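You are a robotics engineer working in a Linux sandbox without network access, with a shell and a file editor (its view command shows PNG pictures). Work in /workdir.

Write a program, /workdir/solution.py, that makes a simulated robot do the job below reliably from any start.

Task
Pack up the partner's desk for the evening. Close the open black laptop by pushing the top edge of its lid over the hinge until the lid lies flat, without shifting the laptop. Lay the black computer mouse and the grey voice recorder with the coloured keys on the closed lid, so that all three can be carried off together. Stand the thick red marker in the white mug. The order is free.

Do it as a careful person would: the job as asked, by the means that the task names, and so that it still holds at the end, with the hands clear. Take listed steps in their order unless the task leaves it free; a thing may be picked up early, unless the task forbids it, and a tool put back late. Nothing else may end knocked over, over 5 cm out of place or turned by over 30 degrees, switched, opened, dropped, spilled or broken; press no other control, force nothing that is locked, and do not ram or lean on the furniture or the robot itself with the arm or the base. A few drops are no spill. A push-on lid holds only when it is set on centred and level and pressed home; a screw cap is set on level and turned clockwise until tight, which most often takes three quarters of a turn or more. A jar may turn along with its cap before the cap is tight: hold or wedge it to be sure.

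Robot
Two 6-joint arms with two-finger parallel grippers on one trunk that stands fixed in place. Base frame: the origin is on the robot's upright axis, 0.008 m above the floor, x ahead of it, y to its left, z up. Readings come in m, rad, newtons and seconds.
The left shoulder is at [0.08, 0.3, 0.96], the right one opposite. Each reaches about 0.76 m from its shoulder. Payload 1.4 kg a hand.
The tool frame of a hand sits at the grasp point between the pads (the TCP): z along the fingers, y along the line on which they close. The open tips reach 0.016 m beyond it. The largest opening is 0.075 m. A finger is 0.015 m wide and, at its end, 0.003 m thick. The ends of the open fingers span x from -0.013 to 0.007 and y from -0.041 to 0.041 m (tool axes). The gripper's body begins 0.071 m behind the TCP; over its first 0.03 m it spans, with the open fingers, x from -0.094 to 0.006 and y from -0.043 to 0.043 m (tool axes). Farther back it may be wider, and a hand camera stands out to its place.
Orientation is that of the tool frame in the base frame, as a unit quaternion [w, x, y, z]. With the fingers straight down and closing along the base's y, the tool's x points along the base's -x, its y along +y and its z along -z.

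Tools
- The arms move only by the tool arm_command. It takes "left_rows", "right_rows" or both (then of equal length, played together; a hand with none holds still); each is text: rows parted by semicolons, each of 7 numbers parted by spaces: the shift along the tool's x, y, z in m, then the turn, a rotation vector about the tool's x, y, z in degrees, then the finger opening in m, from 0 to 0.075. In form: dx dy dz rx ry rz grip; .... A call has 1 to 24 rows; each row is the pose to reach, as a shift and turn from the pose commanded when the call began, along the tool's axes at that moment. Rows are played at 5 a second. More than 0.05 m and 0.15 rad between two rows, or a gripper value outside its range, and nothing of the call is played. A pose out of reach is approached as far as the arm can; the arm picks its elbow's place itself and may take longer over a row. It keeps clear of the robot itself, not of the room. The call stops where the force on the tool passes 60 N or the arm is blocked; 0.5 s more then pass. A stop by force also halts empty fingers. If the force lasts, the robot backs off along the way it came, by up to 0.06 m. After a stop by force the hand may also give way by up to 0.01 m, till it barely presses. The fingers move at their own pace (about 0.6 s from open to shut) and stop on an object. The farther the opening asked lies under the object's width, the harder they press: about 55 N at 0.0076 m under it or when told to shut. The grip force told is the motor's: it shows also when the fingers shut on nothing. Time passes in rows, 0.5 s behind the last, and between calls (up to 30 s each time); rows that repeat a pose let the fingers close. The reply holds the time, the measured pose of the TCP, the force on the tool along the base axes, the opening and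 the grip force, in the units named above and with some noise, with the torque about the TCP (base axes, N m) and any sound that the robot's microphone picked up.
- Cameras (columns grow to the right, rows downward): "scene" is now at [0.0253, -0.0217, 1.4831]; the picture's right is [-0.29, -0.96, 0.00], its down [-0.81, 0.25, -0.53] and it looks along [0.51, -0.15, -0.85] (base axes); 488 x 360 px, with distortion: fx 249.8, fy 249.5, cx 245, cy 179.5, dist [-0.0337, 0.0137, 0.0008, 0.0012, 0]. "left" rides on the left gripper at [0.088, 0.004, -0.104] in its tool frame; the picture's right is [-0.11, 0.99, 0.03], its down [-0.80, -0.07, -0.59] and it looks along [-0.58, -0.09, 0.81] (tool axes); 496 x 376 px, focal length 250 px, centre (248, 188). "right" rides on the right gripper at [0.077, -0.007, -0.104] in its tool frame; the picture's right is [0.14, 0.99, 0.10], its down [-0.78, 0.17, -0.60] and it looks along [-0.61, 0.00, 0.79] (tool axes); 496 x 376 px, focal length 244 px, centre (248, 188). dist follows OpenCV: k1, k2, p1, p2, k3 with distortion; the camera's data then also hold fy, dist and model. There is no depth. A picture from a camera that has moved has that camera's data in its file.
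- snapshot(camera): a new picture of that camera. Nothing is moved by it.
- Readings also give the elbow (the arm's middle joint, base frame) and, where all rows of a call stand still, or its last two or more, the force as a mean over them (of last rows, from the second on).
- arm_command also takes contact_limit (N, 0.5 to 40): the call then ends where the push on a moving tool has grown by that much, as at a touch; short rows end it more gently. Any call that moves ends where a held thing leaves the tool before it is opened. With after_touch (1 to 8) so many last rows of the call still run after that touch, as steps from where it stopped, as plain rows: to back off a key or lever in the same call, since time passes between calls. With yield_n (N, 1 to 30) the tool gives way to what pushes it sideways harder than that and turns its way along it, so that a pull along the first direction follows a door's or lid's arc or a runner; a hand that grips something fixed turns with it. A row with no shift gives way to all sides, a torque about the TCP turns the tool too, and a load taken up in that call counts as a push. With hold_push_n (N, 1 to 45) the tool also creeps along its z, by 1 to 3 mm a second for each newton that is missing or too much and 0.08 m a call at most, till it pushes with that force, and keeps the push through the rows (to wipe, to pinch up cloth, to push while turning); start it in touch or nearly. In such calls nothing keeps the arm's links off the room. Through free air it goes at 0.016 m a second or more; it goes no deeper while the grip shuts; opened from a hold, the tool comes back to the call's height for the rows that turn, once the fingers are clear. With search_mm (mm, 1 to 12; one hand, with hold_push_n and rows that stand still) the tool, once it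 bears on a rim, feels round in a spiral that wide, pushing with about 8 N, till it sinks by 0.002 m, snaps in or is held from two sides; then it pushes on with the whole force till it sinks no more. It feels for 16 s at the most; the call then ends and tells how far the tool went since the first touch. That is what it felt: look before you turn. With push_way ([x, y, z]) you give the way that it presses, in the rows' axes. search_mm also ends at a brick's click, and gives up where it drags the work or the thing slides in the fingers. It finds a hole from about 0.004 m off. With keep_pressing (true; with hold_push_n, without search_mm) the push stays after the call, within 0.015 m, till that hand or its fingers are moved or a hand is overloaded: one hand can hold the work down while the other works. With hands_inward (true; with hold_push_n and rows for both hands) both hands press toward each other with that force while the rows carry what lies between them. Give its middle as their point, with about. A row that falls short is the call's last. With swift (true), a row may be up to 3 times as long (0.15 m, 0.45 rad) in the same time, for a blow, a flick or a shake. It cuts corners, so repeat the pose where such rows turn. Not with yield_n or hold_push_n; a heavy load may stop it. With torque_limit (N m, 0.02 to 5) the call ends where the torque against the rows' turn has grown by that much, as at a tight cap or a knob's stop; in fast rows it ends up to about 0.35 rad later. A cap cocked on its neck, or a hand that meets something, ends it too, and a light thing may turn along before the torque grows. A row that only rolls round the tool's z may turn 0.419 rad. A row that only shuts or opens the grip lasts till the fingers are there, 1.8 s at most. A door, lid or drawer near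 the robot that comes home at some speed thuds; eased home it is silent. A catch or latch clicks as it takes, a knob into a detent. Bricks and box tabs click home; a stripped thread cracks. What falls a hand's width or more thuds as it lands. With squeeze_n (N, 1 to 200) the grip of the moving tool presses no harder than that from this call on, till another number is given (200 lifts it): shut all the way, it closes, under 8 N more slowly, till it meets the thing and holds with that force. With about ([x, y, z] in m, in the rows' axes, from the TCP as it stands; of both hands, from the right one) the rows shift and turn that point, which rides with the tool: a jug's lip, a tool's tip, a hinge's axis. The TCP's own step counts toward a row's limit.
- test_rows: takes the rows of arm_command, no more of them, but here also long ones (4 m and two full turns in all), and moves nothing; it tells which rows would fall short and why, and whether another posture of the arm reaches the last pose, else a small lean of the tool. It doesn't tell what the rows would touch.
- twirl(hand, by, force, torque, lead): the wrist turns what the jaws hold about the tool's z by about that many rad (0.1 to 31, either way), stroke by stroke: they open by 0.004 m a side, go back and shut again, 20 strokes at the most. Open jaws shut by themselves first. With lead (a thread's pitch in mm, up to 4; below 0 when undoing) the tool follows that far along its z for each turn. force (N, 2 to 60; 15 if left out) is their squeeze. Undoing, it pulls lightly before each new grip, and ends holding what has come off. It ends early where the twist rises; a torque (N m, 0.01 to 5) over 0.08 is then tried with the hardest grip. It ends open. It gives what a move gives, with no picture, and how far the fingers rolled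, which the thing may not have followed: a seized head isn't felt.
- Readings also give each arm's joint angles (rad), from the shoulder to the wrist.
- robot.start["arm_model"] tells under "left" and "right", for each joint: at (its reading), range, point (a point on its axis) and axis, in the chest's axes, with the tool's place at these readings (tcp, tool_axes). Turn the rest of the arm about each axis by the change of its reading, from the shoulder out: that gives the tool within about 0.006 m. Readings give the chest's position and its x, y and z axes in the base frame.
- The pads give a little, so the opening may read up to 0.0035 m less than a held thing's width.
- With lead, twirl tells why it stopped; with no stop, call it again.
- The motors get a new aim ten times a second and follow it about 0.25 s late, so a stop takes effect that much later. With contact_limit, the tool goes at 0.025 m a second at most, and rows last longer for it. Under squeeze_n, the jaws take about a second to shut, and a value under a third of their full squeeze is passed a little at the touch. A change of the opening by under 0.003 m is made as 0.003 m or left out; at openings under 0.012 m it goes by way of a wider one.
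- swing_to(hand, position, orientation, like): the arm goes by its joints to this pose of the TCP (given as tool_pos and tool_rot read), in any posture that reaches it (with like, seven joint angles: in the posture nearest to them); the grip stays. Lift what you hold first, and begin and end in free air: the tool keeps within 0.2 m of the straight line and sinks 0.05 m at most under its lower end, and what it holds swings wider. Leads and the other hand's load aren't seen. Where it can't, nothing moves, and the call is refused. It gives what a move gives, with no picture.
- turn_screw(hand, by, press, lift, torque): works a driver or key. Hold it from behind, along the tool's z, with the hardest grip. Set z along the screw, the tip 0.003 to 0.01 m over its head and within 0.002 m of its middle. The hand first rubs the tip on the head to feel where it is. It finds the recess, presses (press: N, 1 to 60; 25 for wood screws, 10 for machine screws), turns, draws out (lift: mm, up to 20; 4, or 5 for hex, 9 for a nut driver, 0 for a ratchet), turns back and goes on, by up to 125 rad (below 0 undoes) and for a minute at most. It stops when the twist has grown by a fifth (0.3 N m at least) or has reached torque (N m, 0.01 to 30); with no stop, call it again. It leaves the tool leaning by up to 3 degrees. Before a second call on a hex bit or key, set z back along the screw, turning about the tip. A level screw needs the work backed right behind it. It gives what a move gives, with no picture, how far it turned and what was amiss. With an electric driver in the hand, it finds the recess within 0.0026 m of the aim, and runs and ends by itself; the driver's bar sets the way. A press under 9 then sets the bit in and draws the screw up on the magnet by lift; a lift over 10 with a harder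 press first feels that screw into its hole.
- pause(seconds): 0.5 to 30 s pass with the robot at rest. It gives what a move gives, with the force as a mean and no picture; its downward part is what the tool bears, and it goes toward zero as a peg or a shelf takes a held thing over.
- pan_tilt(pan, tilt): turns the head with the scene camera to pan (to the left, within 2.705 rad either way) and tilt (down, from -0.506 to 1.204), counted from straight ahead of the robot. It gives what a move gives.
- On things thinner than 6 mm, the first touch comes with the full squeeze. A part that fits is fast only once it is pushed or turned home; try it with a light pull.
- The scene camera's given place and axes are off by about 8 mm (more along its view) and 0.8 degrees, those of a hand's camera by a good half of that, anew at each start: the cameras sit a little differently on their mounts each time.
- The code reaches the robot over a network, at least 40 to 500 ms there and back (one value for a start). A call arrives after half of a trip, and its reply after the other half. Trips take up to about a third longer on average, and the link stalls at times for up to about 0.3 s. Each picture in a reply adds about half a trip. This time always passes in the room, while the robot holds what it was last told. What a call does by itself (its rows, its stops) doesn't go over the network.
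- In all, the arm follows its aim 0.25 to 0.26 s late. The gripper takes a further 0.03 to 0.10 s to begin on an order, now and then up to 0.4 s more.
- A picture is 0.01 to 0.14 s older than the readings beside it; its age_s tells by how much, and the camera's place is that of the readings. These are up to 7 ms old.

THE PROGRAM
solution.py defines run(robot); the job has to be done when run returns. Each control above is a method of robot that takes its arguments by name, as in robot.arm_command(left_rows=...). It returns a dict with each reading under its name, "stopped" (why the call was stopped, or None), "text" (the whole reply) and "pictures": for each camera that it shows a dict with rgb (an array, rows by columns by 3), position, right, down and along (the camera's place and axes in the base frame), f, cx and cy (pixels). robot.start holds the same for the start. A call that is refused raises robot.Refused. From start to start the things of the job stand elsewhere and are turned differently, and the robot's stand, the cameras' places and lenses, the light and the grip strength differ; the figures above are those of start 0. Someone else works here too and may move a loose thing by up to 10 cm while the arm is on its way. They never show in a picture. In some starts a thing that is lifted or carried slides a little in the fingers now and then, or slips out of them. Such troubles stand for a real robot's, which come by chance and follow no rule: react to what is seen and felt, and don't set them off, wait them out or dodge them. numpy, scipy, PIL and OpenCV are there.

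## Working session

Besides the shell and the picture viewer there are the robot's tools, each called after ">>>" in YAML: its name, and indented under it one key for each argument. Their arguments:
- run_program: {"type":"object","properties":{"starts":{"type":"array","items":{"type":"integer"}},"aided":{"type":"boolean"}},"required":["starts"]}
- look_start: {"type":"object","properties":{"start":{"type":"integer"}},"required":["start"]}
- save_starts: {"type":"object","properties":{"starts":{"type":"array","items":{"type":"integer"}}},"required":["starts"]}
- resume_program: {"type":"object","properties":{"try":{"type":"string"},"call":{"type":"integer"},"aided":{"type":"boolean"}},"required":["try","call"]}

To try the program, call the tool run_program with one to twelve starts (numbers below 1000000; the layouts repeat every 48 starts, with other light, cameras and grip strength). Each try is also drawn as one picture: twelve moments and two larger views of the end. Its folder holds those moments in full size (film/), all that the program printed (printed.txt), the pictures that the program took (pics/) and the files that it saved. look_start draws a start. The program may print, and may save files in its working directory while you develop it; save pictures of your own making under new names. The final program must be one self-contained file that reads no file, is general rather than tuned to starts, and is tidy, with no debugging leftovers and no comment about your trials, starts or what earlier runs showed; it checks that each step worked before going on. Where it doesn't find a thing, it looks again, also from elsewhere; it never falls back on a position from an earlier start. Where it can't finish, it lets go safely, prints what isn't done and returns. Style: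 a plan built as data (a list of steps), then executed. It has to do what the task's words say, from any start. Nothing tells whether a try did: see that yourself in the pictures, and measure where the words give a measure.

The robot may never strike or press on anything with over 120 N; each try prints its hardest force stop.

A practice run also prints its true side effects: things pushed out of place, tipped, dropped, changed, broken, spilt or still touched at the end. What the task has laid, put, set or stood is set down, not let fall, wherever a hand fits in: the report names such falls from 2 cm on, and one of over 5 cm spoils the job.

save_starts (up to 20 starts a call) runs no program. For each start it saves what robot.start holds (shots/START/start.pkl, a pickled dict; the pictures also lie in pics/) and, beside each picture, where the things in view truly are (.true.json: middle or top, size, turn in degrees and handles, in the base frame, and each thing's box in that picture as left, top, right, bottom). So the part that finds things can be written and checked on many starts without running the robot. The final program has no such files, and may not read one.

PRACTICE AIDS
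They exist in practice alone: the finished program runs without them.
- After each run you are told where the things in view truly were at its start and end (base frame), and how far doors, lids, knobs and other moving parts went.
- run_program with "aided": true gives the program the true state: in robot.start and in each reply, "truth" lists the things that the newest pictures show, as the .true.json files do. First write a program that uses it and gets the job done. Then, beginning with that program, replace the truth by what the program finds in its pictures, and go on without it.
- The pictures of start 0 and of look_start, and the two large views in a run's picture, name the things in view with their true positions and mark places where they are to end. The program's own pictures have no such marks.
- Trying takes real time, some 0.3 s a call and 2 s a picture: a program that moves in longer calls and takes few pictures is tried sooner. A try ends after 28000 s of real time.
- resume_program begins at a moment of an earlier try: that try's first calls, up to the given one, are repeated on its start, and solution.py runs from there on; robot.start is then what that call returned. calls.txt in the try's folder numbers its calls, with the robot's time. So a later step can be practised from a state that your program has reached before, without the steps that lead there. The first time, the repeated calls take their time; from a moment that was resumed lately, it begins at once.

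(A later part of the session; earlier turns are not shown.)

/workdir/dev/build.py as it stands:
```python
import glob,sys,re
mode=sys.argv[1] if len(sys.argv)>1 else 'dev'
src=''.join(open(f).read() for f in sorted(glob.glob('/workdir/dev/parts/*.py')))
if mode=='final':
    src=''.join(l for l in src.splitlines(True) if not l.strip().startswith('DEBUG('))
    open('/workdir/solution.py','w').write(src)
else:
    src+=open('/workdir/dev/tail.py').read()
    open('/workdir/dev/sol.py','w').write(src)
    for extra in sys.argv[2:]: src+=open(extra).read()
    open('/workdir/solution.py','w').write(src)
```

```bash
cd /workdir && sed -n 1,560p solution.py
```

```text
"""Packs up the desk: shuts the laptop, lays the mouse and the recorder on it, stands the marker in the mug."""

import itertools
from dataclasses import dataclass, field, replace
from functools import partial
from typing import Callable

import cv2
import numpy as np
from scipy import ndimage
from scipy.interpolate import interp1d
from scipy.optimize import least_squares, minimize
from scipy.spatial.transform import Rotation

UP = np.array([0.0, 0.0, 1.0])
DEG = np.pi / 180


class Setback(Exception):
    """A step did not go as meant; it may be tried again after a new look."""


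# ---------------------------------------------------------------- geometry


def unit(v):
    v = np.asarray(v, float)
    return v / np.maximum(np.linalg.norm(v, axis=-1, keepdims=True), 1e-12)


def dot(a, b):
    return np.sum(a * b, axis=-1)


def wrap(angle, period=2 * np.pi):
    return (angle + period / 2) % period - period / 2


def heading(angle):
    angle = np.asarray(angle, float)
    return np.stack([np.cos(angle), np.sin(angle), np.zeros_like(angle)], axis=-1)


def turn(vector):
    return Rotation.from_rotvec(vector).as_matrix()


def turn_vector(matrix):
    return Rotation.from_matrix(matrix).as_rotvec()


def frame(yaw):
    """Upright axes whose x points along the heading."""
    cos, sin = np.cos(yaw)[..., None, None], np.sin(yaw)[..., None, None]
    return cos * np.diag(1 - UP) + sin * [[0, -1, 0], [1, 0, 0], [0, 0, 0]] + np.diag(UP)


def carry(points, pos, rot):
    """Points given in the frames (pos, rot), in the base frame."""
    return points @ np.swapaxes(rot, -1, -2) + pos[..., None, :]


def grid(*axes):
    return np.array(list(itertools.product(*axes)), float)


def shortfall(value, least, ample):
    """A cost: nothing above ample, rising to one at least, and prohibitive below that."""
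    return np.where(value < least, np.inf, np.clip((ample - value) / (ample - least), 0, 1) ** 2)


class Kinematics:
    """Closed-form model of one arm: a yaw joint, three pitch joints, a sideways joint and a roll."""

    MOVING = [0, 1, 3, 4, 5, 6]

    def __init__(self, model, chest):
        point = np.array(model["point"])[self.MOVING] + chest
        axis = np.array(model["axis"])[self.MOVING]
        tcp, rot = np.array(model["tcp"]) + chest, np.array(model["tool_axes"]).T
        wrist = point[5] + axis[5] * dot(point[4] - point[5], axis[5])
        self.base = np.array([point[0, 0], point[0, 1], point[1, 2]])
        self.offset = np.linalg.norm(point[1] - self.base)
        self.links = [np.linalg.norm(b - a) for a, b in zip(point[1:4], [point[2], point[3], wrist])]
        self.wrist_in_tool = rot.T @ (wrist - tcp)
        angles = self.solve(tcp, rot)[0]
        across = heading(angles[0] + np.pi / 2)
        own_axes = [UP, across, across, across, unit(np.cross(across, rot[:, 2])), rot[:, 2]]
        self.sign = np.sign(dot(axis, np.array(own_axes)))
        self.zero = np.array(model["at"])[self.MOVING] - self.sign * angles
        ends = (np.array(model["range"])[self.MOVING] - self.zero[:, None]) * self.sign[:, None]
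        self.low, self.high = ends.min(axis=1), ends.max(axis=1)

    def solve(self, pos, rot):
        """Angles for tool poses, and the length that the arm has to spare."""
        upper, fore, neck = self.links
        wrist = pos + rot @ self.wrist_in_tool - self.base
        yaw = np.arctan2(wrist[..., 1], wrist[..., 0])
        out, across = heading(yaw), heading(yaw + np.pi / 2)
        z = rot[..., 2]
        side = -np.arcsin(np.clip(dot(z, across), -1, 1))
        pitch = np.arctan2(-z[..., 2], dot(z, out))
        side_axis = unit(np.cross(across, z))
        roll = np.arctan2(-dot(side_axis, rot[..., 1]), dot(side_axis, rot[..., 0]))
        r = np.hypot(wrist[..., 0], wrist[..., 1]) - self.offset - neck * np.cos(pitch)
        h = wrist[..., 2] + neck * np.sin(pitch)
        span = np.hypot(r, h)
        elbow = np.arccos(np.clip((span ** 2 - upper ** 2 - fore ** 2) / (2 * upper * fore), -1, 1))
        shoulder = -np.arctan2(h, r) - np.arctan2(fore * np.sin(elbow), upper + fore * np.cos(elbow))
        angles = np.stack([yaw, shoulder, elbow, wrap(pitch - shoulder - elbow), side, roll], axis=-1)
        return angles, upper + fore - span

    def chain(self, angles):
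        """Shoulder, elbow, last pitch joint and wrist point."""
        out = heading(angles[..., 0])
        points = [self.base + self.offset * out]
        pitches = np.cumsum(angles[..., 1:4], axis=-1)
        for k, length in enumerate(self.links):
            pitch = pitches[..., k, None]
            points.append(points[-1] + length * (np.cos(pitch) * out - np.sin(pitch) * UP))
        return np.stack(points, axis=-2)

    def pose(self, angles):
        chain = self.chain(angles)
        neck = unit(chain[..., 3, :] - chain[..., 2, :])
        across = heading(angles[..., 0] + np.pi / 2)
        side, roll = angles[..., 4, None], angles[..., 5, None]
        z = np.cos(side) * neck - np.sin(side) * across
        side_axis = np.cross(across, neck)
        x = np.cos(roll) * side_axis + np.sin(roll) * np.cross(z, side_axis)
        rot = np.stack([x, np.cross(z, x), z], axis=-1)
        return chain[..., 3, :] - rot @ self.wrist_in_tool, rot

    def levers(self, angles):
        """How the tool moves with each joint (m per rad), and the joints' axes."""
        chain, (pos, rot) = self.chain(angles), self.pose(angles)
        across = heading(angles[..., 0] + np.pi / 2)
        side_axis = np.cross(across, unit(chain[..., 3, :] - chain[..., 2, :]))
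        axes = np.stack([UP + 0 * across, across, across, across, side_axis, rot[..., 2]], axis=-2)
        points = chain[..., [0, 0, 1, 2, 3, 3], :]
        points[..., 0, :] = self.base
        return np.cross(axes, pos[..., None, :] - points), axes

    def to_readings(self, angles):
        readings = np.zeros(7)
        readings[self.MOVING] = self.zero + self.sign * angles
        return readings


# ---------------------------------------------------------------- the arms

OPEN = 0.075
TIP = np.array([0.0, 0.0, 0.016])
FINGERS_DOWN = np.diag([-1.0, 1.0, -1.0])
FINGER_FRONT = 0.006
# Sections of a finger from its tip to its root: z, the x of its back, its thickness.
FINGER = np.array([[0.016, -0.006, 0.003], [0.0, -0.015, 0.007], [-0.02, -0.032, 0.012],
                   [-0.038, -0.058, 0.02], [-0.052, -0.094, 0.024], [-0.071, -0.094, 0.024]])
# The part of each joint's friction that is taken up in advance when the joint reverses (rad).
SLACK = np.array([0.003, 0.008, 0.008, 0.004, 0.004, 0.004])
# The most that the shoulder's aim may turn before the shoulder follows (rad).
MOST_PLAY = 0.05
# How far a rising tool hangs below its aim (m).
DROOP = 0.016
# The torque with which each joint pulls toward its aim (N m per rad).
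STIFFNESS = np.array([80.0, 80.0, 80.0, 10.0, 10.0, 10.0])
# How far the tool may lag behind its aim before the arm counts as blocked (m, rad).
MOST_LAG, MOST_SWING = 0.205, 0.545


def finger_points(opening, sections=FINGER):
    return np.vstack([grid(np.linspace(back, FINGER_FRONT, 2 + int(-back / 0.035)),
                           [-opening / 2 - thickness, opening / 2 + thickness], [z])
                      for z, back, thickness in sections])


class Arm:
    """One arm: its readings, the pose it was last told to take, its shape and its moves."""

    def __init__(self, robot, side):
        self.robot, self.side, self.reply, self.other = robot, side, robot.start, None
        self.kin = Kinematics(robot.start["arm_model"][side], np.array(robot.start["chest position"]))
        self.aim = self.angles
        self.way = np.zeros(6)
        self.grip = OPEN
        self.lens = self.rot.T @ (robot.start["pictures"][side]["position"] - self.pos)
        self.rest = np.array([0.7 * np.sign(self.kin.base[1]), -1.9, 1.85, 1.35, 0.0, 0.0])

    @property
    def pos(self):
        return np.array(self.reply[self.side + "_tool_pos"])

    @property
    def rot(self):
        return Rotation.from_quat(np.roll(self.reply[self.side + "_tool_rot"], -1)).as_matrix()

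    @property
    def width(self):
        return self.reply[self.side + "_width"]

    @property
    def angles(self):
        return self.kin.solve(self.pos, self.rot)[0]

    @property
    def push(self):
        """The force with which the tool pushes, told by how far the joints lag behind their aim."""
        levers = self.kin.levers(self.angles)[0] / (STIFFNESS * SLACK)[:, None]
        return np.linalg.lstsq(levers, (self.aim - self.angles) / SLACK, rcond=None)[0]

    @property
    def stiffness(self):
        """The force for each metre that the tool is kept from its aim."""
        levers = self.kin.levers(self.angles)[0]
        return np.linalg.inv(levers.T / STIFFNESS @ levers + 0.001 * np.eye(3))

    def spheres(self, angles, opening):
        """Middles and radii of spheres that cover the fingers, hand, camera, wrist and forearm."""
        pos, rot = self.kin.pose(angles)
        _, elbow, knuckle, wrist = np.moveaxis(self.kin.chain(angles), -2, 0)
        motor = np.array([self.kin.wrist_in_tool[0], 0.0, -0.12])
        camera = self.lens + [0.005, 0.0, -0.008]
        across = heading(angles[..., 0] + np.pi / 2)
        crest = wrist - 0.04 * np.cross(across, unit(wrist - knuckle))
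        crook = elbow - 0.06 * np.cross(across, unit(knuckle - elbow))
        forearm = [crook + share * (knuckle - crook) for share in (0.25, 0.5, 0.75, 1.0)]
        parts = [(carry(finger_points(opening), pos, rot), 0.0),
                 (carry(grid([-0.09, -0.044, 0.002], [-0.04, 0.0, 0.04], [-0.075, -0.1]), pos, rot), 0.004),
                 (carry(np.linspace(motor, camera, 6)[2:5], pos, rot), 0.005),
                 (carry(camera[None], pos, rot), 0.016),
                 (carry(motor[None], pos, rot), 0.032),
                 (np.stack([wrist, crest, elbow] + forearm, axis=-2), 0.04)]
        return (np.concatenate([points for points, _ in parts], axis=-2),
                np.concatenate([np.full(points.shape[-2], radius) for points, radius in parts]))

    def solids(self):
        """The hand and forearm as they stand, with a margin."""
        points, radii = self.spheres(self.angles, self.width)
        stout = radii > 0.01
        return [Solid(point, np.eye(3), radius * UP, radius)
                for point, radius in zip([self.pos, *points[stout]], np.r_[0.02, radii[stout]] + 0.02)]

    def most_force(self, angles, ways):
        """The greatest force that the joints can give along each way (last but one axis)."""
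        levers, axes = self.kin.levers(angles)
        lags = ways @ np.swapaxes(levers, -1, -2) / STIFFNESS
        shift, swing = np.linalg.norm([lags @ levers, lags @ axes], axis=-1)
        room = np.where(lags > 0, (self.kin.high - angles)[..., None, :], (angles - self.kin.low)[..., None, :])
        to_stop = (np.abs(lags) / np.maximum(room - 0.02, 0.001)).max(axis=-1)
        return np.minimum(1 / np.max([shift / MOST_LAG, swing / MOST_SWING, to_stop], axis=0), 36.0)

    def strain(self, pos, rot):
        """Angles for tool poses, and a cost that grows toward the ends of the reach and of the joints."""
        angles, spare = self.kin.solve(pos, rot)
        room = np.minimum(angles - self.kin.low, self.kin.high - angles)
        room[..., 4] -= 0.2
        return angles, 2 * shortfall(spare, 0.002, 0.025) + 2 * shortfall(room.min(axis=-1), 0.05, 0.25)

    def within_reach(self, pos, rot):
        """Angles for tool poses, each drawn in toward the shoulder as far as it needs."""
        for _ in range(3):
            angles, spare = self.kin.solve(pos, rot)
            pos = pos - heading(angles[..., 0]) * np.maximum(0.001 - spare, 0)[..., None]
        return np.clip(self.kin.solve(pos, rot)[0], self.kin.low + 0.02, self.kin.high - 0.02)

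    def rows(self, postures):
        start, axes = self.kin.pose(self.aim)
        pos, rot = self.kin.pose(postures)
        table = np.column_stack([(pos - start) @ axes, turn_vector(axes.T @ rot) / DEG, np.full(len(pos), self.grip)])
        return "; ".join(" ".join(f"{value:.5f}" for value in row) for row in table)

    def follow(self, postures, pace=0.04, **options):
        """Moves through the postures, by at most pace metres a row."""
        path = [self.aim]
        for posture in postures:
            pos, rot = self.kin.pose(np.linspace(path[-1], posture, 9))
            shift = 8 * np.linalg.norm(np.diff(pos, axis=0), axis=1).max()
            swing = 8 * np.linalg.norm(turn_vector(np.swapaxes(rot[:-1], 1, 2) @ rot[1:]), axis=1).max()
            count = 1 + int(max(shift / pace, swing / 0.11, np.abs(posture - path[-1]).max() / 0.18))
            path.extend(np.linspace(path[-1], posture, count + 1)[1:])
        for step in np.diff(path, axis=0):
            self.way = np.clip(self.way + step / SLACK, -1, 1)
        for part in np.array_split(path[1:], 1 + (len(path) - 2) // 24):
            self.reply = self.other.reply = self.robot.arm_command(**{self.side + "_rows": self.rows(part)}, **options)
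            self.aim = part[-1]
            if self.reply["stopped"]:
                self.aim, self.other.aim = self.angles, self.other.angles
                raise Setback(self.reply["stopped"])
            if "out of reach" in self.reply["text"]:
                self.anchor()
                if np.linalg.norm(self.kin.pose(part[-1])[0] - self.pos) > 0.04:
                    raise Setback(f"the {self.side} arm did not get to where it was sent")

    def glide(self, shift, pace=0.02):
        """Moves in a straight line."""
        pos, rot = self.kin.pose(self.aim)
        shares = np.linspace(0, 1, 2 + int(np.linalg.norm(shift) / pace))[1:]
        self.follow([self.within_reach(pos + share * shift, rot) for share in shares])

    def rise(self, height):
        """Goes straight up by so much from where the tool is, however far beyond it the aim lay."""
        self.glide((self.pos - self.kin.pose(self.aim)[0] + height + DROOP) * UP)

    def settle(self, pos, rot, tolerance=0.002, rounds=4):
        """Brings the measured pose to a pose nearby, against sag and friction."""
        goal = self.within_reach(pos, rot)
        pos, rot = self.kin.pose(goal)
        for _ in range(rounds):
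            if np.linalg.norm(pos - self.pos) < tolerance and np.linalg.norm(turn_vector(rot.T @ self.rot)) < 0.02:
                return
            miss = goal - self.angles
            step = np.where(np.abs(miss) > 0.0015, miss + SLACK * (np.sign(miss) - self.way), 0.0)
            self.follow([self.within_reach(*self.kin.pose(self.aim + step))], pace=0.015)

    def bear(self, posture, force, extra=0 * UP, pace=0.02):
        """Aims so that the tool pushes at the posture; what the arm cannot give is taken off the extra first."""
        forces = np.vstack([np.linspace(force + extra, force, 10), np.linspace(force, 0 * UP, 50)])
        pos, rot = self.kin.pose(posture + forces @ self.kin.levers(posture)[0].T / STIFFNESS)
        shift, swing = np.linalg.norm([pos - self.pos, turn_vector(self.rot.T @ rot)], axis=-1)
        for aim in self.within_reach(pos, rot)[(shift < MOST_LAG) & (swing < MOST_SWING)][::6]:
            if self.may_aim(aim):
                self.follow([aim], pace)
                return

    def press(self, force):
        """Lets the robot's force control push for a moment; the aim is then unknown until the arm is anchored."""
        way = unit(force) @ self.kin.pose(self.aim)[1]
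        self.follow([self.aim] * 8, hold_push_n=float(np.linalg.norm(force)), push_way=way.tolist(), keep_pressing=True)

    def may_aim(self, posture):
        return "fall short" not in self.robot.test_rows(**{self.side + "_rows": self.rows(posture[None])})["text"]

    def relax(self):
        self.follow([self.within_reach(self.pos, self.rot)])

    def set_grip(self, opening, **options):
        self.grip = opening
        self.follow([self.aim] * 3, **options)

    def anchor(self):
        """Gives the robot a known aim again, from which later rows count."""
        angles = self.within_reach(self.pos, self.rot)
        pos, rot = self.kin.pose(angles)
        try:
            self.reply = self.robot.swing_to(hand=self.side, position=pos.tolist(),
                                             orientation=np.roll(Rotation.from_matrix(rot).as_quat(), 1).tolist(),
                                             like=self.kin.to_readings(angles).tolist())
        except self.robot.Refused:
            pass
        self.aim = angles

    def sink(self, goal, near=0.004):
        """Goes down toward the goal and past it until the tool bears; gives its height over the goal.

        The tool bears where it lags by more than the joints' play; by less, if it is near and has been sinking freely.
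        """
        lag, play = 0.0, MOST_PLAY * np.linalg.norm(goal - self.kin.base)
        least = play
        for _ in range(30):
            offset = self.pos - goal
            if lag > np.interp(offset[2] - near, [0.0, 0.012], [least, play]) or offset[2] < -0.035:
                break
            step = np.clip(offset[2] - near - 0.006, 0.005, 0.012)
            self.glide(-0.6 * (lag < 0.003) * np.clip(offset, -0.008, 0.008) * (1 - UP) - step * UP)
            sunk = offset[2] - (self.pos - goal)[2]
            lag = lag + step - sunk if sunk < 0.55 * step else 0.0
            least = 0.008 if sunk > 0.8 * step else least
        return (self.pos - goal)[2]


# ---------------------------------------------------------------- the things

# A first guess, until the desk has been felt.
USUAL_DESK_HEIGHT = 0.75
# Length, width and height of each kind of thing.
SIZES = {"mouse": (0.112, 0.063, 0.038), "recorder": (0.14, 0.056, 0.022),
         "marker": (0.138, 0.016, 0.016), "mug": (0.078, 0.078, 0.095)}
CUBE = grid([-1, 1], [-1, 1], [-1, 1])
CIRCLE = heading(np.arange(24) * np.pi / 12)
DOME = np.vstack([np.sign(CIRCLE) * np.abs(CIRCLE) ** 0.8 * width / 2 + level * UP
                  for level, width in ((0.0, 0.85), (0.25, 1.0), (0.55, 0.9), (0.8, 0.65), (1.0, 0.2))])
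ROD = np.vstack([CIRCLE[::2, ::-1] * width / 2 + [along, 0.0, 0.5]
                 for along, width in ((-0.5, 0.6), (-0.42, 1.0), (0.42, 1.0), (0.5, 0.6))])
BODY = CUBE * [0.49, 0.48, 0.5] + UP / 2
KEY = CUBE * [0.056, 0.28, 0.09] + 1.09 * UP
# The convex patches of colour by which each thing is known, in shares of its size.
PATCHES = {"mouse": {"dark": DOME}, "marker": {"red": ROD},
           "recorder": {"red": KEY - [0.03, 0.0, 0.0], "blue": KEY - [0.343, 0.0, 0.0]}}


@dataclass
class Solid:
    """A box, widened sideways by a radius."""

    middle: np.ndarray
    rot: np.ndarray
    half: np.ndarray
    radius: float = 0.0

    def distance(self, points):
        x, y, z = np.moveaxis(np.abs((points - self.middle) @ self.rot) - self.half, -1, 0)
        side = np.hypot(np.maximum(x, 0), np.maximum(y, 0)) + np.minimum(np.maximum(x, y), 0) - self.radius
        return np.hypot(np.maximum(side, 0), np.maximum(z, 0)) + np.minimum(np.maximum(side, z), 0)

    def corners(self, margin=0.0):
        return carry(CUBE * (self.half + self.radius * (1 - UP) + margin), self.middle, self.rot)


TRUNK = Solid(np.array([0.0, 0.0, 0.69]), np.eye(3), np.array([0.165, 0.42, 0.2]))


def clearance(points, radii, solids):
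    least = np.ones(points.shape[:-2])
    for solid in solids:
        least = np.minimum(least, (solid.distance(points) - radii).min(axis=-1))
    return least


@dataclass
class Thing:
    """A loose thing: the middle of its underside and the heading of its length (of a mug, its handle).

    Its looks are the patches by which it is fitted to a picture. Its place is presumed until it has been seen there.
    """

    name: str
    foot: np.ndarray
    yaw: float
    size: np.ndarray
    looks: dict = None
    presumed: bool = False

    def solids(self):
        middle, rot = self.foot + UP * self.size[2] / 2, frame(self.yaw)
        if self.name == "mug":
            return [Solid(middle, rot, self.size * UP / 2, self.size[0] / 2),
                    Solid(middle + rot @ [0.055, 0.0, 0.005], rot, np.array([0.015, 0.0, 0.035]), 0.008)]
        radius = self.size[1] * (0.4 if self.name == "mouse" else 0.1)
        return [Solid(middle, rot, self.size / 2 - [radius, radius, 0.0], radius)]

    def underside(self):
        """Points round the underside, in the thing's own axes."""
        return grid(np.linspace(-0.5, 0.5, 5), [-0.5, 0.5], [0.0]) * self.size

    def outline(self):
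        return carry(DOME[24:48] * self.size, self.foot, frame(self.yaw))

    def patches(self):
        return {colour: [carry(shape * self.size, self.foot, frame(self.yaw))] for colour, shape in self.looks.items()}

    def varied(self, change):
        """The thing shifted, turned and grown."""
        return replace(self, foot=self.foot + change[:3], yaw=self.yaw + change[3], size=self.size * (1 + change[4]))


def upright_marker(mug):
    return Thing("marker", mug.foot, mug.yaw, np.array([0.08, 0.08, SIZES["marker"][0]]))


@dataclass
class Laptop:
    """The middle of the laptop's underside, the heading from its hinge to its front, and its lid's angle."""

    foot: np.ndarray
    yaw: float
    angle: float

    DEPTH, WIDTH, BASE, LID, HINGE = 0.245, 0.36, 0.015, 0.008, (-0.12, 0.0, 0.02)
    LENGTH = DEPTH / 2 - HINGE[0]
    SHUT_HEIGHT = HINGE[2] + LID / 2

    @property
    def hinge(self):
        return self.foot + frame(self.yaw) @ self.HINGE

    @property
    def looks_shut(self):
        return self.angle < 10 * DEG

    def lid_axes(self, angle):
        """Columns: from the hinge to the top edge, along the hinge, and out of the lid's back."""
        return frame(self.yaw) @ turn([0.0, -angle, 0.0])

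    def solids(self):
        axes = self.lid_axes(self.angle)
        base, lid = np.array([[self.DEPTH, self.WIDTH, self.BASE], [self.LENGTH, self.WIDTH, self.LID]]) / 2
        return [Solid(self.foot + base * UP, frame(self.yaw), base), Solid(self.hinge + lid[0] * axes[:, 0], axes, lid)]

    def patches(self):
        return {"dark": [solid.corners() for solid in self.solids()]}

    def varied(self, change):
        """The laptop shifted, turned and opened."""
        return Laptop(self.foot + change[:3], self.yaw + change[3], abs(self.angle + change[4]))

    def margin(self, points):
        """How far points lie inside the laptop's outline, seen from above."""
        local = np.abs((points - self.foot) @ frame(self.yaw))
        return np.minimum(self.DEPTH / 2 - local[..., 0], self.WIDTH / 2 - local[..., 1])


@dataclass
class World:
    """What is known of the desk: its height, the things on it, which were missed last, and where it is bare.

    Vain approaches are the places where a hand failed to line up with a thing, each with the direction of its fingers.
    """

    desk: float = USUAL_DESK_HEIGHT
    laptop: Laptop = None
    things: dict = field(default_factory=dict)
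    unseen: set = field(default_factory=lambda: {"laptop", *SIZES})
    bare: np.ndarray = None
    vain_approaches: list = field(default_factory=list)

    def solids(self, *without):
        known = {"laptop": self.laptop, **self.things}
        return [TRUNK] + [solid for name, thing in known.items() if thing and name not in without
                          for solid in thing.solids()]

    def obstacles(self, thing):
        """All solids but the thing and what it lies on."""
        return self.solids(thing.name, *["laptop"] * self.is_raised(thing))

    def vain_directions(self, thing):
        return [direction for foot, direction in self.vain_approaches if np.linalg.norm(foot - thing.foot) < 0.015]

    def is_raised(self, thing):
        return bool(thing.foot[2] > self.desk + Laptop.SHUT_HEIGHT / 2)


# ---------------------------------------------------------------- seeing


def ramp(value, low, high):
    return np.clip((value - low) / (high - low), 0, 1)


class View:
    """A picture with its camera, corrected by a shift and a turn; its colours are scaled so that the desk is white."""

    def __init__(self, picture, correction, desk, zoom):
        self.axes = turn(correction[3:]) @ [picture[name] for name in ("right", "down", "along")]
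        self.origin = picture["position"] - correction[:3] @ self.axes
        self.focus = zoom * np.array([picture["f"], picture.get("fy", picture["f"])])
        self.centre = zoom * np.array([picture["cx"], picture["cy"]]) - 0.5
        self.distortion = picture.get("dist", np.zeros(5))
        rgb = cv2.resize(picture["rgb"].astype(np.float32), None, fx=zoom, fy=zoom)
        self.extent = np.array(rgb.shape[1::-1])
        desk_points = grid(np.arange(0.36, 0.9, 0.012), np.arange(-0.6, 0.6, 0.012), [desk])
        colours = self.sample(rgb, desk_points[self.shows(desk_points)])
        if len(colours) < 20:
            raise Setback("the desk is not in view")
        ranked = colours[np.argsort(colours.sum(axis=1))]
        rgb /= np.maximum(np.median(ranked[len(ranked) // 2:], axis=0), 1)
        red, green, blue = np.moveaxis(rgb, -1, 0)
        self.light, self.tint = rgb.mean(axis=-1), np.ptp(rgb, axis=-1)
        self.colours = {"dark": ramp(rgb.max(axis=-1), 0.82, 0.32) * ramp(self.tint, 0.26, 0.13),
                        "red": ramp((red - np.maximum(green, blue)) / (red + 0.2), 0.08, 0.4),
                        "blue": ramp(np.minimum(blue - red, 4 * (green - red)) / (blue + 0.2), 0.06, 0.35),
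```

```bash
cd /workdir/runs/047_start101 && python3 -c "
from PIL import Image
fs=['422_scene','430_left','432_left','437_left','456_scene','459_scene']
ims=[Image.open('pics/'+f+'.png').convert('RGB') for f in fs]
W=Image.new('RGB',(496*3,376*2))
for i,m in enumerate(ims): W.paste(m,(496*(i%3),376*(i//3)))
W.save('/tmp/m101.png')"; sed -n 420,462p calls.txt | cut -c1-150
```

```text
420 505.3 s arm_command
421 506.0 s arm_command
422 506.8 s arm_command
423 507.6 s arm_command
424 508.3 s arm_command
425 509.1 s arm_command
426 509.9 s arm_command
427 510.6 s arm_command
428 511.4 s arm_command
429 512.2 s arm_command
430 512.9 s arm_command
431 513.7 s arm_command
432 514.5 s arm_command
433 515.3 s arm_command
434 516.0 s arm_command
435 516.8 s arm_command
436 519.0 s arm_command
437 520.4 s arm_command
438 524.7 s arm_command
439 528.6 s arm_command
440 528.7 s snapshot
441 536.7 s arm_command
442 537.5 s arm_command
443 537.5 s test_rows
444 538.9 s arm_command
445 538.9 s test_rows
446 539.7 s arm_command
447 539.8 s test_rows
448 540.7 s arm_command
449 540.8 s test_rows
450 541.7 s arm_command
451 541.8 s test_rows
452 542.6 s arm_command
453 542.6 s test_rows
454 543.4 s arm_command
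455 543.5 s test_rows
456 544.2 s arm_command
457 544.3 s test_rows
458 545.0 s arm_command
459 545.1 s test_rows
460 545.9 s arm_command
461 545.9 s test_rows
462 546.7 s arm_command
```

View /tmp/m101.png

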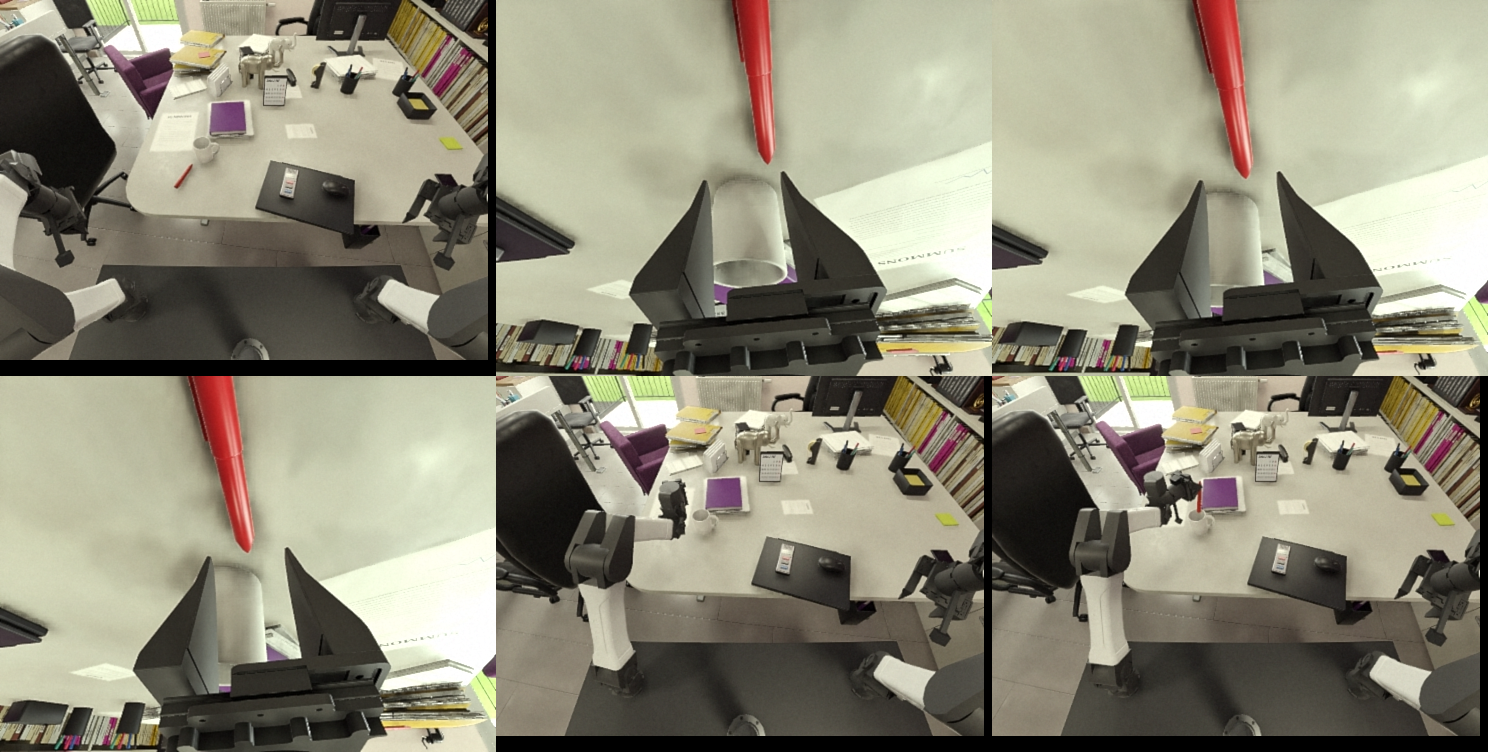

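```bash
cd /workdir && cat dev/parts/60_steps.py
```

```text
# ---------------------------------------------------------------- the steps


class Job:
    """The acts that the steps are made of, and the checks of their outcome."""

    def __init__(self, robot):
        self.arms = [Arm(robot, "left"), Arm(robot, "right")]
        self.arms[0].other, self.arms[1].other = self.arms[::-1]
        self.world = World()
        self.eyes = Eyes(robot, self.world)
        self.troubles = (Setback, robot.Refused)
        self.desk_heights, self.before_pushes = [], []
        self.presses, self.searches = 0, 0
        self.firm_push = 12.0
        self.held, self.missed = None, None
        self.by_top = True

    def attempt(self, act, *args):
        """Carries out an act and tells whether it went without trouble."""
        try:
            act(*args)
        except self.troubles as trouble:
            print("Setback:", trouble)
            return False
        return True

    def carry_out(self, step):
        for _ in range(step.tries):
            if step.check(self, *step.args) or step.needs and not step.needs(self):
                return
            DEBUG('STEP', step.words)
            self.attempt(step.act, self, *step.args)
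            self.attempt(self.let_go)
            self.attempt(self.look_round)

    def move(self, arm, posture):
        if self.held and self.held[0].arm is arm:
            grasp, thing = self.held
            arm.follow(route(self.world, arm, posture, grasp.load(thing), [thing.name]), pace=0.025)
        else:
            arm.follow(route(self.world, arm, posture))

    def travel(self, arm, pos, rot):
        self.move(arm, arm.within_reach(pos, rot))

    def park(self, arm):
        if np.abs(arm.aim - arm.rest).max() > 0.1 and not self.attempt(self.move, arm, arm.rest):
            arm.relax()
            arm.glide(0.02 * UP + way_out(self.world, arm))
            arm.glide(0.12 * UP)
            self.move(arm, arm.rest)

    def look_round(self):
        for arm in sorted(self.arms, key=lambda arm: -arm.pos[2]):
            self.attempt(self.park, arm)
        self.eyes.survey()

    def take_over(self):
        for arm in self.arms:
            arm.anchor()

    def sees_laptop(self):
        return self.world.laptop is not None

    def touch_desk(self, arm):
        """Feels the desk's height, and shows the fingertips to the cameras to learn how these sit on their mounts."""
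        touch = plan_touch(self.world, arm, self.eyes.head)
        if not touch:
            return
        pos, rot = touch
        arm.grip = 0.0
        self.travel(arm, pos + 0.06 * UP, rot)
        arm.settle(pos + 0.035 * UP, rot, 0.004)
        self.eyes.calibrate(arm.side, arm)
        if arm.sink(pos) > -0.035:
            self.desk_heights.append(carry(finger_points(0.0), arm.pos, arm.rot)[:, 2].min())
            DEBUG('desk', self.desk_heights[-1], TRUTH.get('mug', {}).get('foot_top_z'))
        self.eyes.calibrate("scene", arm)
        arm.glide(0.06 * UP)
        self.park(arm)

    def feel_desk(self):
        for arm in self.arms:
            self.attempt(self.touch_desk, arm)
        self.world.desk = np.mean(self.desk_heights) if self.desk_heights else self.world.desk - 0.01

    def knows_desk(self):
        return bool(self.desk_heights)

    def hold_base(self, hold, push):
        """Presses the base down, and back against the level push on the lid."""
        down = min(8 + 1.5 * push, hold.force)
        hold.arm.bear(hold.posture, -down * UP - min(0.6 * push, hold.grip * down) * heading(self.world.laptop.yaw))
        if np.linalg.norm((hold.arm.pos - hold.arm.kin.pose(hold.posture)[0])[:2]) > 0.03:
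            raise Setback("the hand on the laptop's base has slid")
        DEBUG('   held', np.round((hold.arm.pos - hold.arm.kin.pose(hold.posture)[0]) * 1000), np.round(hold.arm.push, 1))

    def leave_base(self, hold):
        arm = hold.arm
        arm.relax()
        arm.glide(0.03 * UP)
        arm.glide(way_out(self.world, arm))
        self.move(arm, arm.rest)

    def push_lid(self, push):
        """Takes the edge along its arc with just the force that it needs, to the arc's end or until it stands."""
        arm, hold, laptop = push.arm, push.hold, self.world.laptop
        track, rots = arm.kin.pose(push.path)
        free = unit(arm.kin.pose(push.behind)[0] - track[0])
        arm.bear(push.path[0], -3 * free, pace=0.012)
        miss = np.clip(dot(arm.pos - track[0], free), -0.02, 0.035) * free[2]
        track += np.outer(np.clip(1 + (push.arc - laptop.angle) / 1.3, 0, 1), miss * UP)
        track -= np.outer(looseness(push.arc, hold), 0.018 * UP)
        DEBUG('miss', miss)
        at, lead, need, met, stalls = 0, 0, 0.0, 0.0, 0
        for _ in range(70):
            goal, home = min(at + lead, len(track) - 1), push.arc[at] < 12 * DEG
            axes = laptop.lid_axes(push.arc[goal])
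            astray = (arm.pos - track[at]) @ axes * [1, 1, 0]
            lean = push.leans[goal] * np.interp(astray[0], [-0.022, -0.012], [0, 1])
            inward = np.maximum((need + 2.5) * np.tan([0.9 * lean, lean]), 25 * (lean - 38 * DEG))
            if np.linalg.norm(astray) > 0.055:
                raise Setback("the fingers slipped off the lid")
            back_on_track = axes.T @ arm.stiffness @ axes @ (np.clip(astray, -0.006, 0.006) - astray)
            force = axes @ (np.clip(back_on_track, -6, 6) * [1, 1, 0] - [inward[0], 0.0, need + 2.5])
            ahead = dot(force, heading(laptop.yaw))
            if hold and abs(ahead - met) > 3:
                met = ahead
                self.hold_base(hold, met)
            before = arm.pos
            arm.bear(arm.within_reach(before + track[goal] - track[at], rots[goal]), force,
                     (inward[0] - inward[1]) * axes[:, 0], pace=0.006 if home else 0.02)
            stalls = stalls + 1 if dot(before - arm.pos, axes[:, 2]) < 0.0025 else 0
            given = -dot(arm.push, axes[:, 2])
            need = max(given, need + 2.0 if stalls else 0.0)
            if not stalls:
                self.firm_push = max(self.firm_push, given + 3)
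            if not home and need > max(given + 6, 16):
                way = unit(force - (inward[1] - inward[0]) * axes[:, 0])
                if dot(self.push_harder(arm, way, 8), -axes[:, 2]) < 0.005:
                    raise Setback("the lid does not give")
                need, stalls = 12.0, 0
            reached = np.linalg.norm(track - arm.pos, axis=1).argmin()
            at, lead = reached, int(np.clip(reached - at - 1, 1, 4))
            laptop.angle = push.arc[at]
            DEBUG('   lid', round(push.arc[at] / DEG), np.round(astray[:2] * 1000), np.round(arm.push @ axes), stalls, TRUTH.get('partner laptop lid', {}).get('now'))
            if home and stalls >= 3 and need > min(self.firm_push + 8 * self.presses, 32):
                self.presses += 1
                if need > given + 4:
                    self.push_harder(arm, -UP, 1 + int((need - given) / 4))
                return
            if hold and at >= len(track) - 3 or need > 38:
                return

    @staticmethod
    def push_harder(arm, way, rounds):
        """Pushes a stiff lid under the robot's force control, harder in each round; gives the tool's shift."""
        start = arm.pos
        try:
            for force in np.minimum(dot(arm.push, way) + 4 * np.arange(1, rounds + 1), 44.0):
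                arm.press(force * way)
                DEBUG('   harder', round(force), np.round((arm.pos - start) * 1000), arm.reply[arm.side + '_force'], TRUTH.get('partner laptop lid', {}).get('now'))
                if np.linalg.norm(arm.pos - start) > 0.05:
                    break
        finally:
            arm.anchor()
        return arm.pos - start

    def leave_lid(self, push):
        arm, hold = push.arm, push.hold
        arm.relax()
        arm.glide(0.03 * unit(UP + self.world.laptop.lid_axes(self.world.laptop.angle)[:, 2]))
        arm.glide(0.04 * UP)
        self.move(arm, arm.rest)
        if hold:
            self.leave_base(hold)

    def shut_lid(self):
        """Pushes the lid on; with the base held while there is room for that, and more warily after a poor push."""
        self.before_pushes.append(replace(self.world.laptop))
        poor_pushes = np.sum(np.diff([laptop.angle for laptop in self.before_pushes]) > -15 * DEG)
        push = plan_shutting(self.world, self.arms, min(poor_pushes, 2))
        arm, hold = push.arm, push.hold
        DEBUG('plan', arm.side, push.opening, push.cost, hold and np.round([hold.force, hold.until / DEG, hold.grip], 2))
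        arm.set_grip(push.opening)
        self.move(arm, push.above)
        try:
            if hold:
                pos, rot = hold.arm.kin.pose(hold.posture)
                hold.arm.grip = 0.0
                self.travel(hold.arm, pos + 0.03 * UP, rot)
                hold.arm.settle(pos + 0.025 * UP, rot, 0.004)
                hold.arm.glide(-0.025 * UP)
                self.hold_base(hold, 0.0)
            arm.follow([push.behind], pace=0.02)
            self.push_lid(push)
        finally:
            self.leave_lid(push)

    def is_shut(self):
        return self.world.laptop is not None and self.world.laptop.angle < min(self.presses, 4) * 2 * DEG

    def is_unshifted(self):
        return all(np.linalg.norm(self.world.laptop.foot - laptop.foot) < 0.025 for laptop in self.before_pushes)

    def find(self, name):
        """A thing as it was seen just now; if the head missed it, the hands' cameras look for it from elsewhere."""
        things = self.world.things
        near = [things[name]] if name in things else list(things.values()) or [self.world.laptop]
        for arm in self.arms:
            if name in self.world.unseen:
                spiral = 0.06 * np.sqrt(self.searches) * heading(2.4 * self.searches)
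                self.searches += 1
                arm.grip = 0.0
                self.move(arm, plan_lookout(self.world, arm, np.mean([thing.foot for thing in near], axis=0) + spiral))
                self.eyes.search(arm, name)
                self.park(arm)
        if name in self.world.unseen:
            raise Setback(f"the {name} is not to be seen")
        self.searches = 0
        return self.world.things[name]

    def line_up(self, grasp, thing):
        """Brings the open hand down before a thing, looking at each stage; gives the thing as last seen."""
        arm, seen = grasp.arm, thing
        arm.set_grip(OPENINGS[thing.name])
        for stage, height in enumerate([0.05, 0.025, 0.012]):
            lift = height + (0.015 if grasp.on_top else thing.size[2])
            pos, rot = grasp.on(seen)
            pos = pos + vantage(self.world, grasp, thing, lift)
            if stage == 0:
                self.travel(arm, pos, rot)
            arm.settle(pos, rot, 0.003)
            before, seen = seen, self.eyes.inspect(arm, thing)
            if stage and np.linalg.norm(seen.foot - before.foot) > 0.018:
                raise Setback(f"the {thing.name} is no longer where it was seen")
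        return seen

    def choose_grasp(self, thing, planner):
        """The planner's grasp; or a drag, of each kind in turn, for a thing that is out of grasp or was just missed."""
        drags = [partial(plan_drag, on_top=on_top) for on_top in (self.by_top, not self.by_top)]
        if thing.name == self.missed:
            plans = drags + [planner]
        else:
            plans = [planner] if is_handy(self.world, self.arms, thing) else [planner] + drags
        for plan in plans:
            grasp = plan(self.world, self.arms, thing)
            if grasp:
                self.by_top = not grasp.on_top
                DEBUG('grasp', grasp.arm.side, 'tilt %.0f lean %.0f' % (np.degrees(np.arctan2(grasp.rot[0, 2], -grasp.rot[2, 2])), np.degrees(np.arcsin(grasp.rot[1, 2]))), grasp.foot)
                return grasp
        raise Setback(f"the {thing.name} or a free place for it is out of reach")

    @staticmethod
    def drag(grasp, thing):
        arm, shift = grasp.arm, grasp.foot - thing.foot
        arm.glide(np.linalg.solve(arm.stiffness, -3.0 * UP) if grasp.on_top else 0.012 * UP)
        arm.set_grip(0.0)
        arm.glide(shift + 0.018 * unit(shift), pace=0.008)
        if not grasp.on_top:
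            arm.sink(arm.pos)
            arm.set_grip(OPEN)
        arm.rise(hover_height(thing))

    def take(self, thing, planner):
        """Lifts a thing and gives the grasp; gives None if the thing was only drawn nearer."""
        name, grasp = thing.name, self.choose_grasp(thing, planner)
        try:
            arm, (pos, rot) = grasp.arm, grasp.on(self.line_up(grasp, thing))
        except self.troubles:
            self.world.vain_approaches.append((thing.foot, grasp.on(thing)[1][:, 2]))
            raise
        if grasp.on_top:
            arm.set_grip(0.0)
        arm.settle(pos + (0.018 if grasp.on_top else thing.size[2] + 0.004) * UP, rot, 0.0015, 3)
        self.missed = None if grasp.drags else name
        height = arm.sink(pos)
        DEBUG('down', height)
        if height > 0.017 or grasp.on_top and height < -0.6 * thing.size[2]:
            raise Setback(f"the fingers did not come down on the {name} as meant")
        if grasp.drags:
            self.drag(grasp, thing)
            return None
        arm.glide(0.008 * UP)
        self.held = grasp, thing
        arm.set_grip(0.0)
        DEBUG('grip', arm.width, np.round((arm.pos - pos) * 1000, 1))
        if not self.grips(arm, name):
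            self.release(OPENINGS[name])
            arm.rise(hover_height(thing))
            raise Setback(f"the fingers did not close on the sides of the {name}")
        self.missed = None
        arm.rise(0.03)
        return grasp

    @staticmethod
    def grips(arm, name):
        return abs(arm.width - SIZES[name][1]) < 0.009

    def check_hold(self):
        grasp, thing = self.held
        if not self.grips(grasp.arm, thing.name):
            raise Setback(f"the {thing.name} has slipped from the fingers")

    def release(self, opening):
        grasp, _ = self.held
        self.held = None
        grasp.arm.set_grip(opening)

    def set_down(self, pos, rot):
        grasp, thing = self.held
        self.travel(grasp.arm, pos + (0.028 + DROOP) * UP, rot)
        grasp.arm.settle(pos + 0.022 * UP, rot, 0.006, 1)
        self.check_hold()
        grasp.arm.sink(pos)
        DEBUG('set down', (grasp.arm.pos - pos)[2], grasp.arm.width)
        self.release(OPENINGS[thing.name])
        grasp.arm.rise(hover_height(thing))

    def let_go(self):
        """Puts a thing that is still held back where it was taken from, or else on whatever lies below."""
        if self.held and self.grips(self.held[0].arm, self.held[1].name):
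            self.attempt(self.set_down, *self.held[0].on(self.held[1]))
        if self.held:
            grasp, thing = self.held
            if self.grips(grasp.arm, thing.name):
                self.attempt(grasp.arm.sink, np.r_[grasp.arm.pos[:2], grasp.on(thing)[0][2]])
            self.release(OPENINGS[thing.name])
            grasp.arm.rise(hover_height(thing))

    def lay_on_lid(self, name):
        thing = self.find(name)
        grasp = None if self.is_on_lid(name) else self.take(thing, plan_transfer)
        if grasp:
            self.set_down(*grasp.tool(grasp.foot, frame(grasp.yaw)))
            self.world.things[name] = replace(thing, foot=grasp.foot, yaw=grasp.yaw - grasp.end * np.pi, presumed=True)

    def is_on_lid(self, name):
        thing = self.world.things.get(name)
        if not thing or thing.presumed:
            return False
        return self.world.is_raised(thing) and self.world.laptop.margin(thing.outline()).min() > -0.012

    def aim_marker(self, grasp, marker):
        """Brings the marker near the mug and looks at both; gives the tool's pose for standing it in there."""
        arm, world, radius = grasp.arm, self.world, 0.058
        for _ in range(4):
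            mug = world.things["mug"]
            feet, axes, _ = standing_poses(mug, marker)
            costs = standing_costs(world, arm, marker, grasp.pos[None], grasp.rot[None])
            if not np.isfinite(costs).any():
                raise Setback("the mug is out of reach with the marker held this way")
            pos, rot = grasp.tool(feet[costs.argmin()], axes[costs.argmin()])
            near = pos + OVER_MUG + standoff(world, arm, pos + OVER_MUG, rot, self.eyes.head, radius)
            self.travel(arm, near + 0.015 * UP, rot)
            arm.settle(near, rot, 0.004)
            self.check_hold()
            view = self.eyes.look("scene")
            seen = find_mug(view, world)
            if not seen:
                radius += 0.04
                continue
            world.things["mug"] = seen
            if np.linalg.norm(seen.foot - mug.foot) < 0.015:
                rod = (marker.size * [[0.0, 0.0, 0.5], [-0.47, 0.0, 0.5]] - grasp.pos) @ grasp.rot
                root, tip = carry(rod, arm.pos, arm.rot)
                plain = in_sight(*arm.spheres(arm.angles, arm.width), self.eyes.head, tip) > 0.01
                seen_tip = find_tip(view, "red", root, tip, 0.042) if plain else None
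                DEBUG('mug', REPORT(World(things={'mug': seen}, unseen=set())), np.round((near - pos - OVER_MUG) * 1000), 'tip', plain, None if seen_tip is None else np.round((seen_tip - tip) * 1000))
                return pos + seen.foot - mug.foot + (0.0 if seen_tip is None else 0.8 * (tip - seen_tip)), rot
        raise Setback("the mug is no longer where it was seen")

    def stand_marker(self):
        self.find("mug")
        marker = self.find("marker")
        grasp = None if self.is_in_mug() else self.take(marker, plan_marker_grasp)
        if not grasp:
            return
        arm = grasp.arm
        for _ in range(3):
            pos, rot = self.aim_marker(*self.held)
            arm.glide(pos + OVER_MUG - arm.pos)
            arm.settle(pos + OVER_MUG, rot, 0.003)
            height = arm.sink(pos, 0.03)
            DEBUG('in mug', height, arm.width)
            if height < 0.035:
                self.release(0.035)
                self.world.things["marker"] = replace(upright_marker(self.world.things["mug"]), presumed=True)
                arm.glide(0.06 * unit(UP - rot[:, 2]))
                return
            arm.glide(pos + OVER_MUG + 0.02 * UP - arm.kin.pose(arm.aim)[0])
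        raise Setback("the marker did not go into the mug")

    def is_in_mug(self):
        marker = self.world.things.get("marker")
        return bool(marker) and not marker.presumed and marker.size[2] > marker.size[0]


@dataclass
class Step:
    """An act that is tried until its check holds, provided that what it needs is given."""

    words: str
    act: Callable
    check: Callable
    args: tuple = ()
    needs: Callable = None
    tries: int = 5


PLAN = [
    Step("find the laptop", Job.take_over, Job.sees_laptop, tries=2),
    Step("feel the desk's height", Job.feel_desk, Job.knows_desk, needs=Job.sees_laptop, tries=2),
    Step("shut the laptop", Job.shut_lid, Job.is_shut, needs=Job.sees_laptop, tries=8),
    Step("lay the voice recorder on the lid", Job.lay_on_lid, Job.is_on_lid, ("recorder",), needs=Job.is_shut),
    Step("lay the mouse on the lid", Job.lay_on_lid, Job.is_on_lid, ("mouse",), needs=Job.is_shut),
    Step("stand the marker in the mug", Job.stand_marker, Job.is_in_mug, needs=Job.sees_laptop),
]


def run(robot):
    """Goes through the plan, then once more for whatever was left or has come undone."""
    job = Job(robot)
    for step in PLAN + PLAN:
        job.carry_out(step)
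    undone = [step.words for step in PLAN if not step.check(job, *step.args)]
    if not job.is_unshifted():
        undone.append("keep the laptop from shifting")
    print("Not done: " + "; ".join(undone) if undone else "The desk is packed up.")
```

```bash
cd /workdir/dev && cp -r parts parts_bak_050 && python3 build.py dev && tail -5 ../solution.py
```

```text
        t = T[k]; foot = np.array([*t['centre'][:2], t['foot_top_z'][0]]); yaw = t['yaw'] * DEG; size = np.array(SIZES[n])
        if n in ('mouse', 'recorder'): yaw += np.pi / 2; size = np.array(t['size'])[[1, 0, 2]]
        if n == 'mug': foot = foot - 0.019 * heading(yaw)
        w.things[n] = Thing(n, foot, yaw, size)
    return w
```

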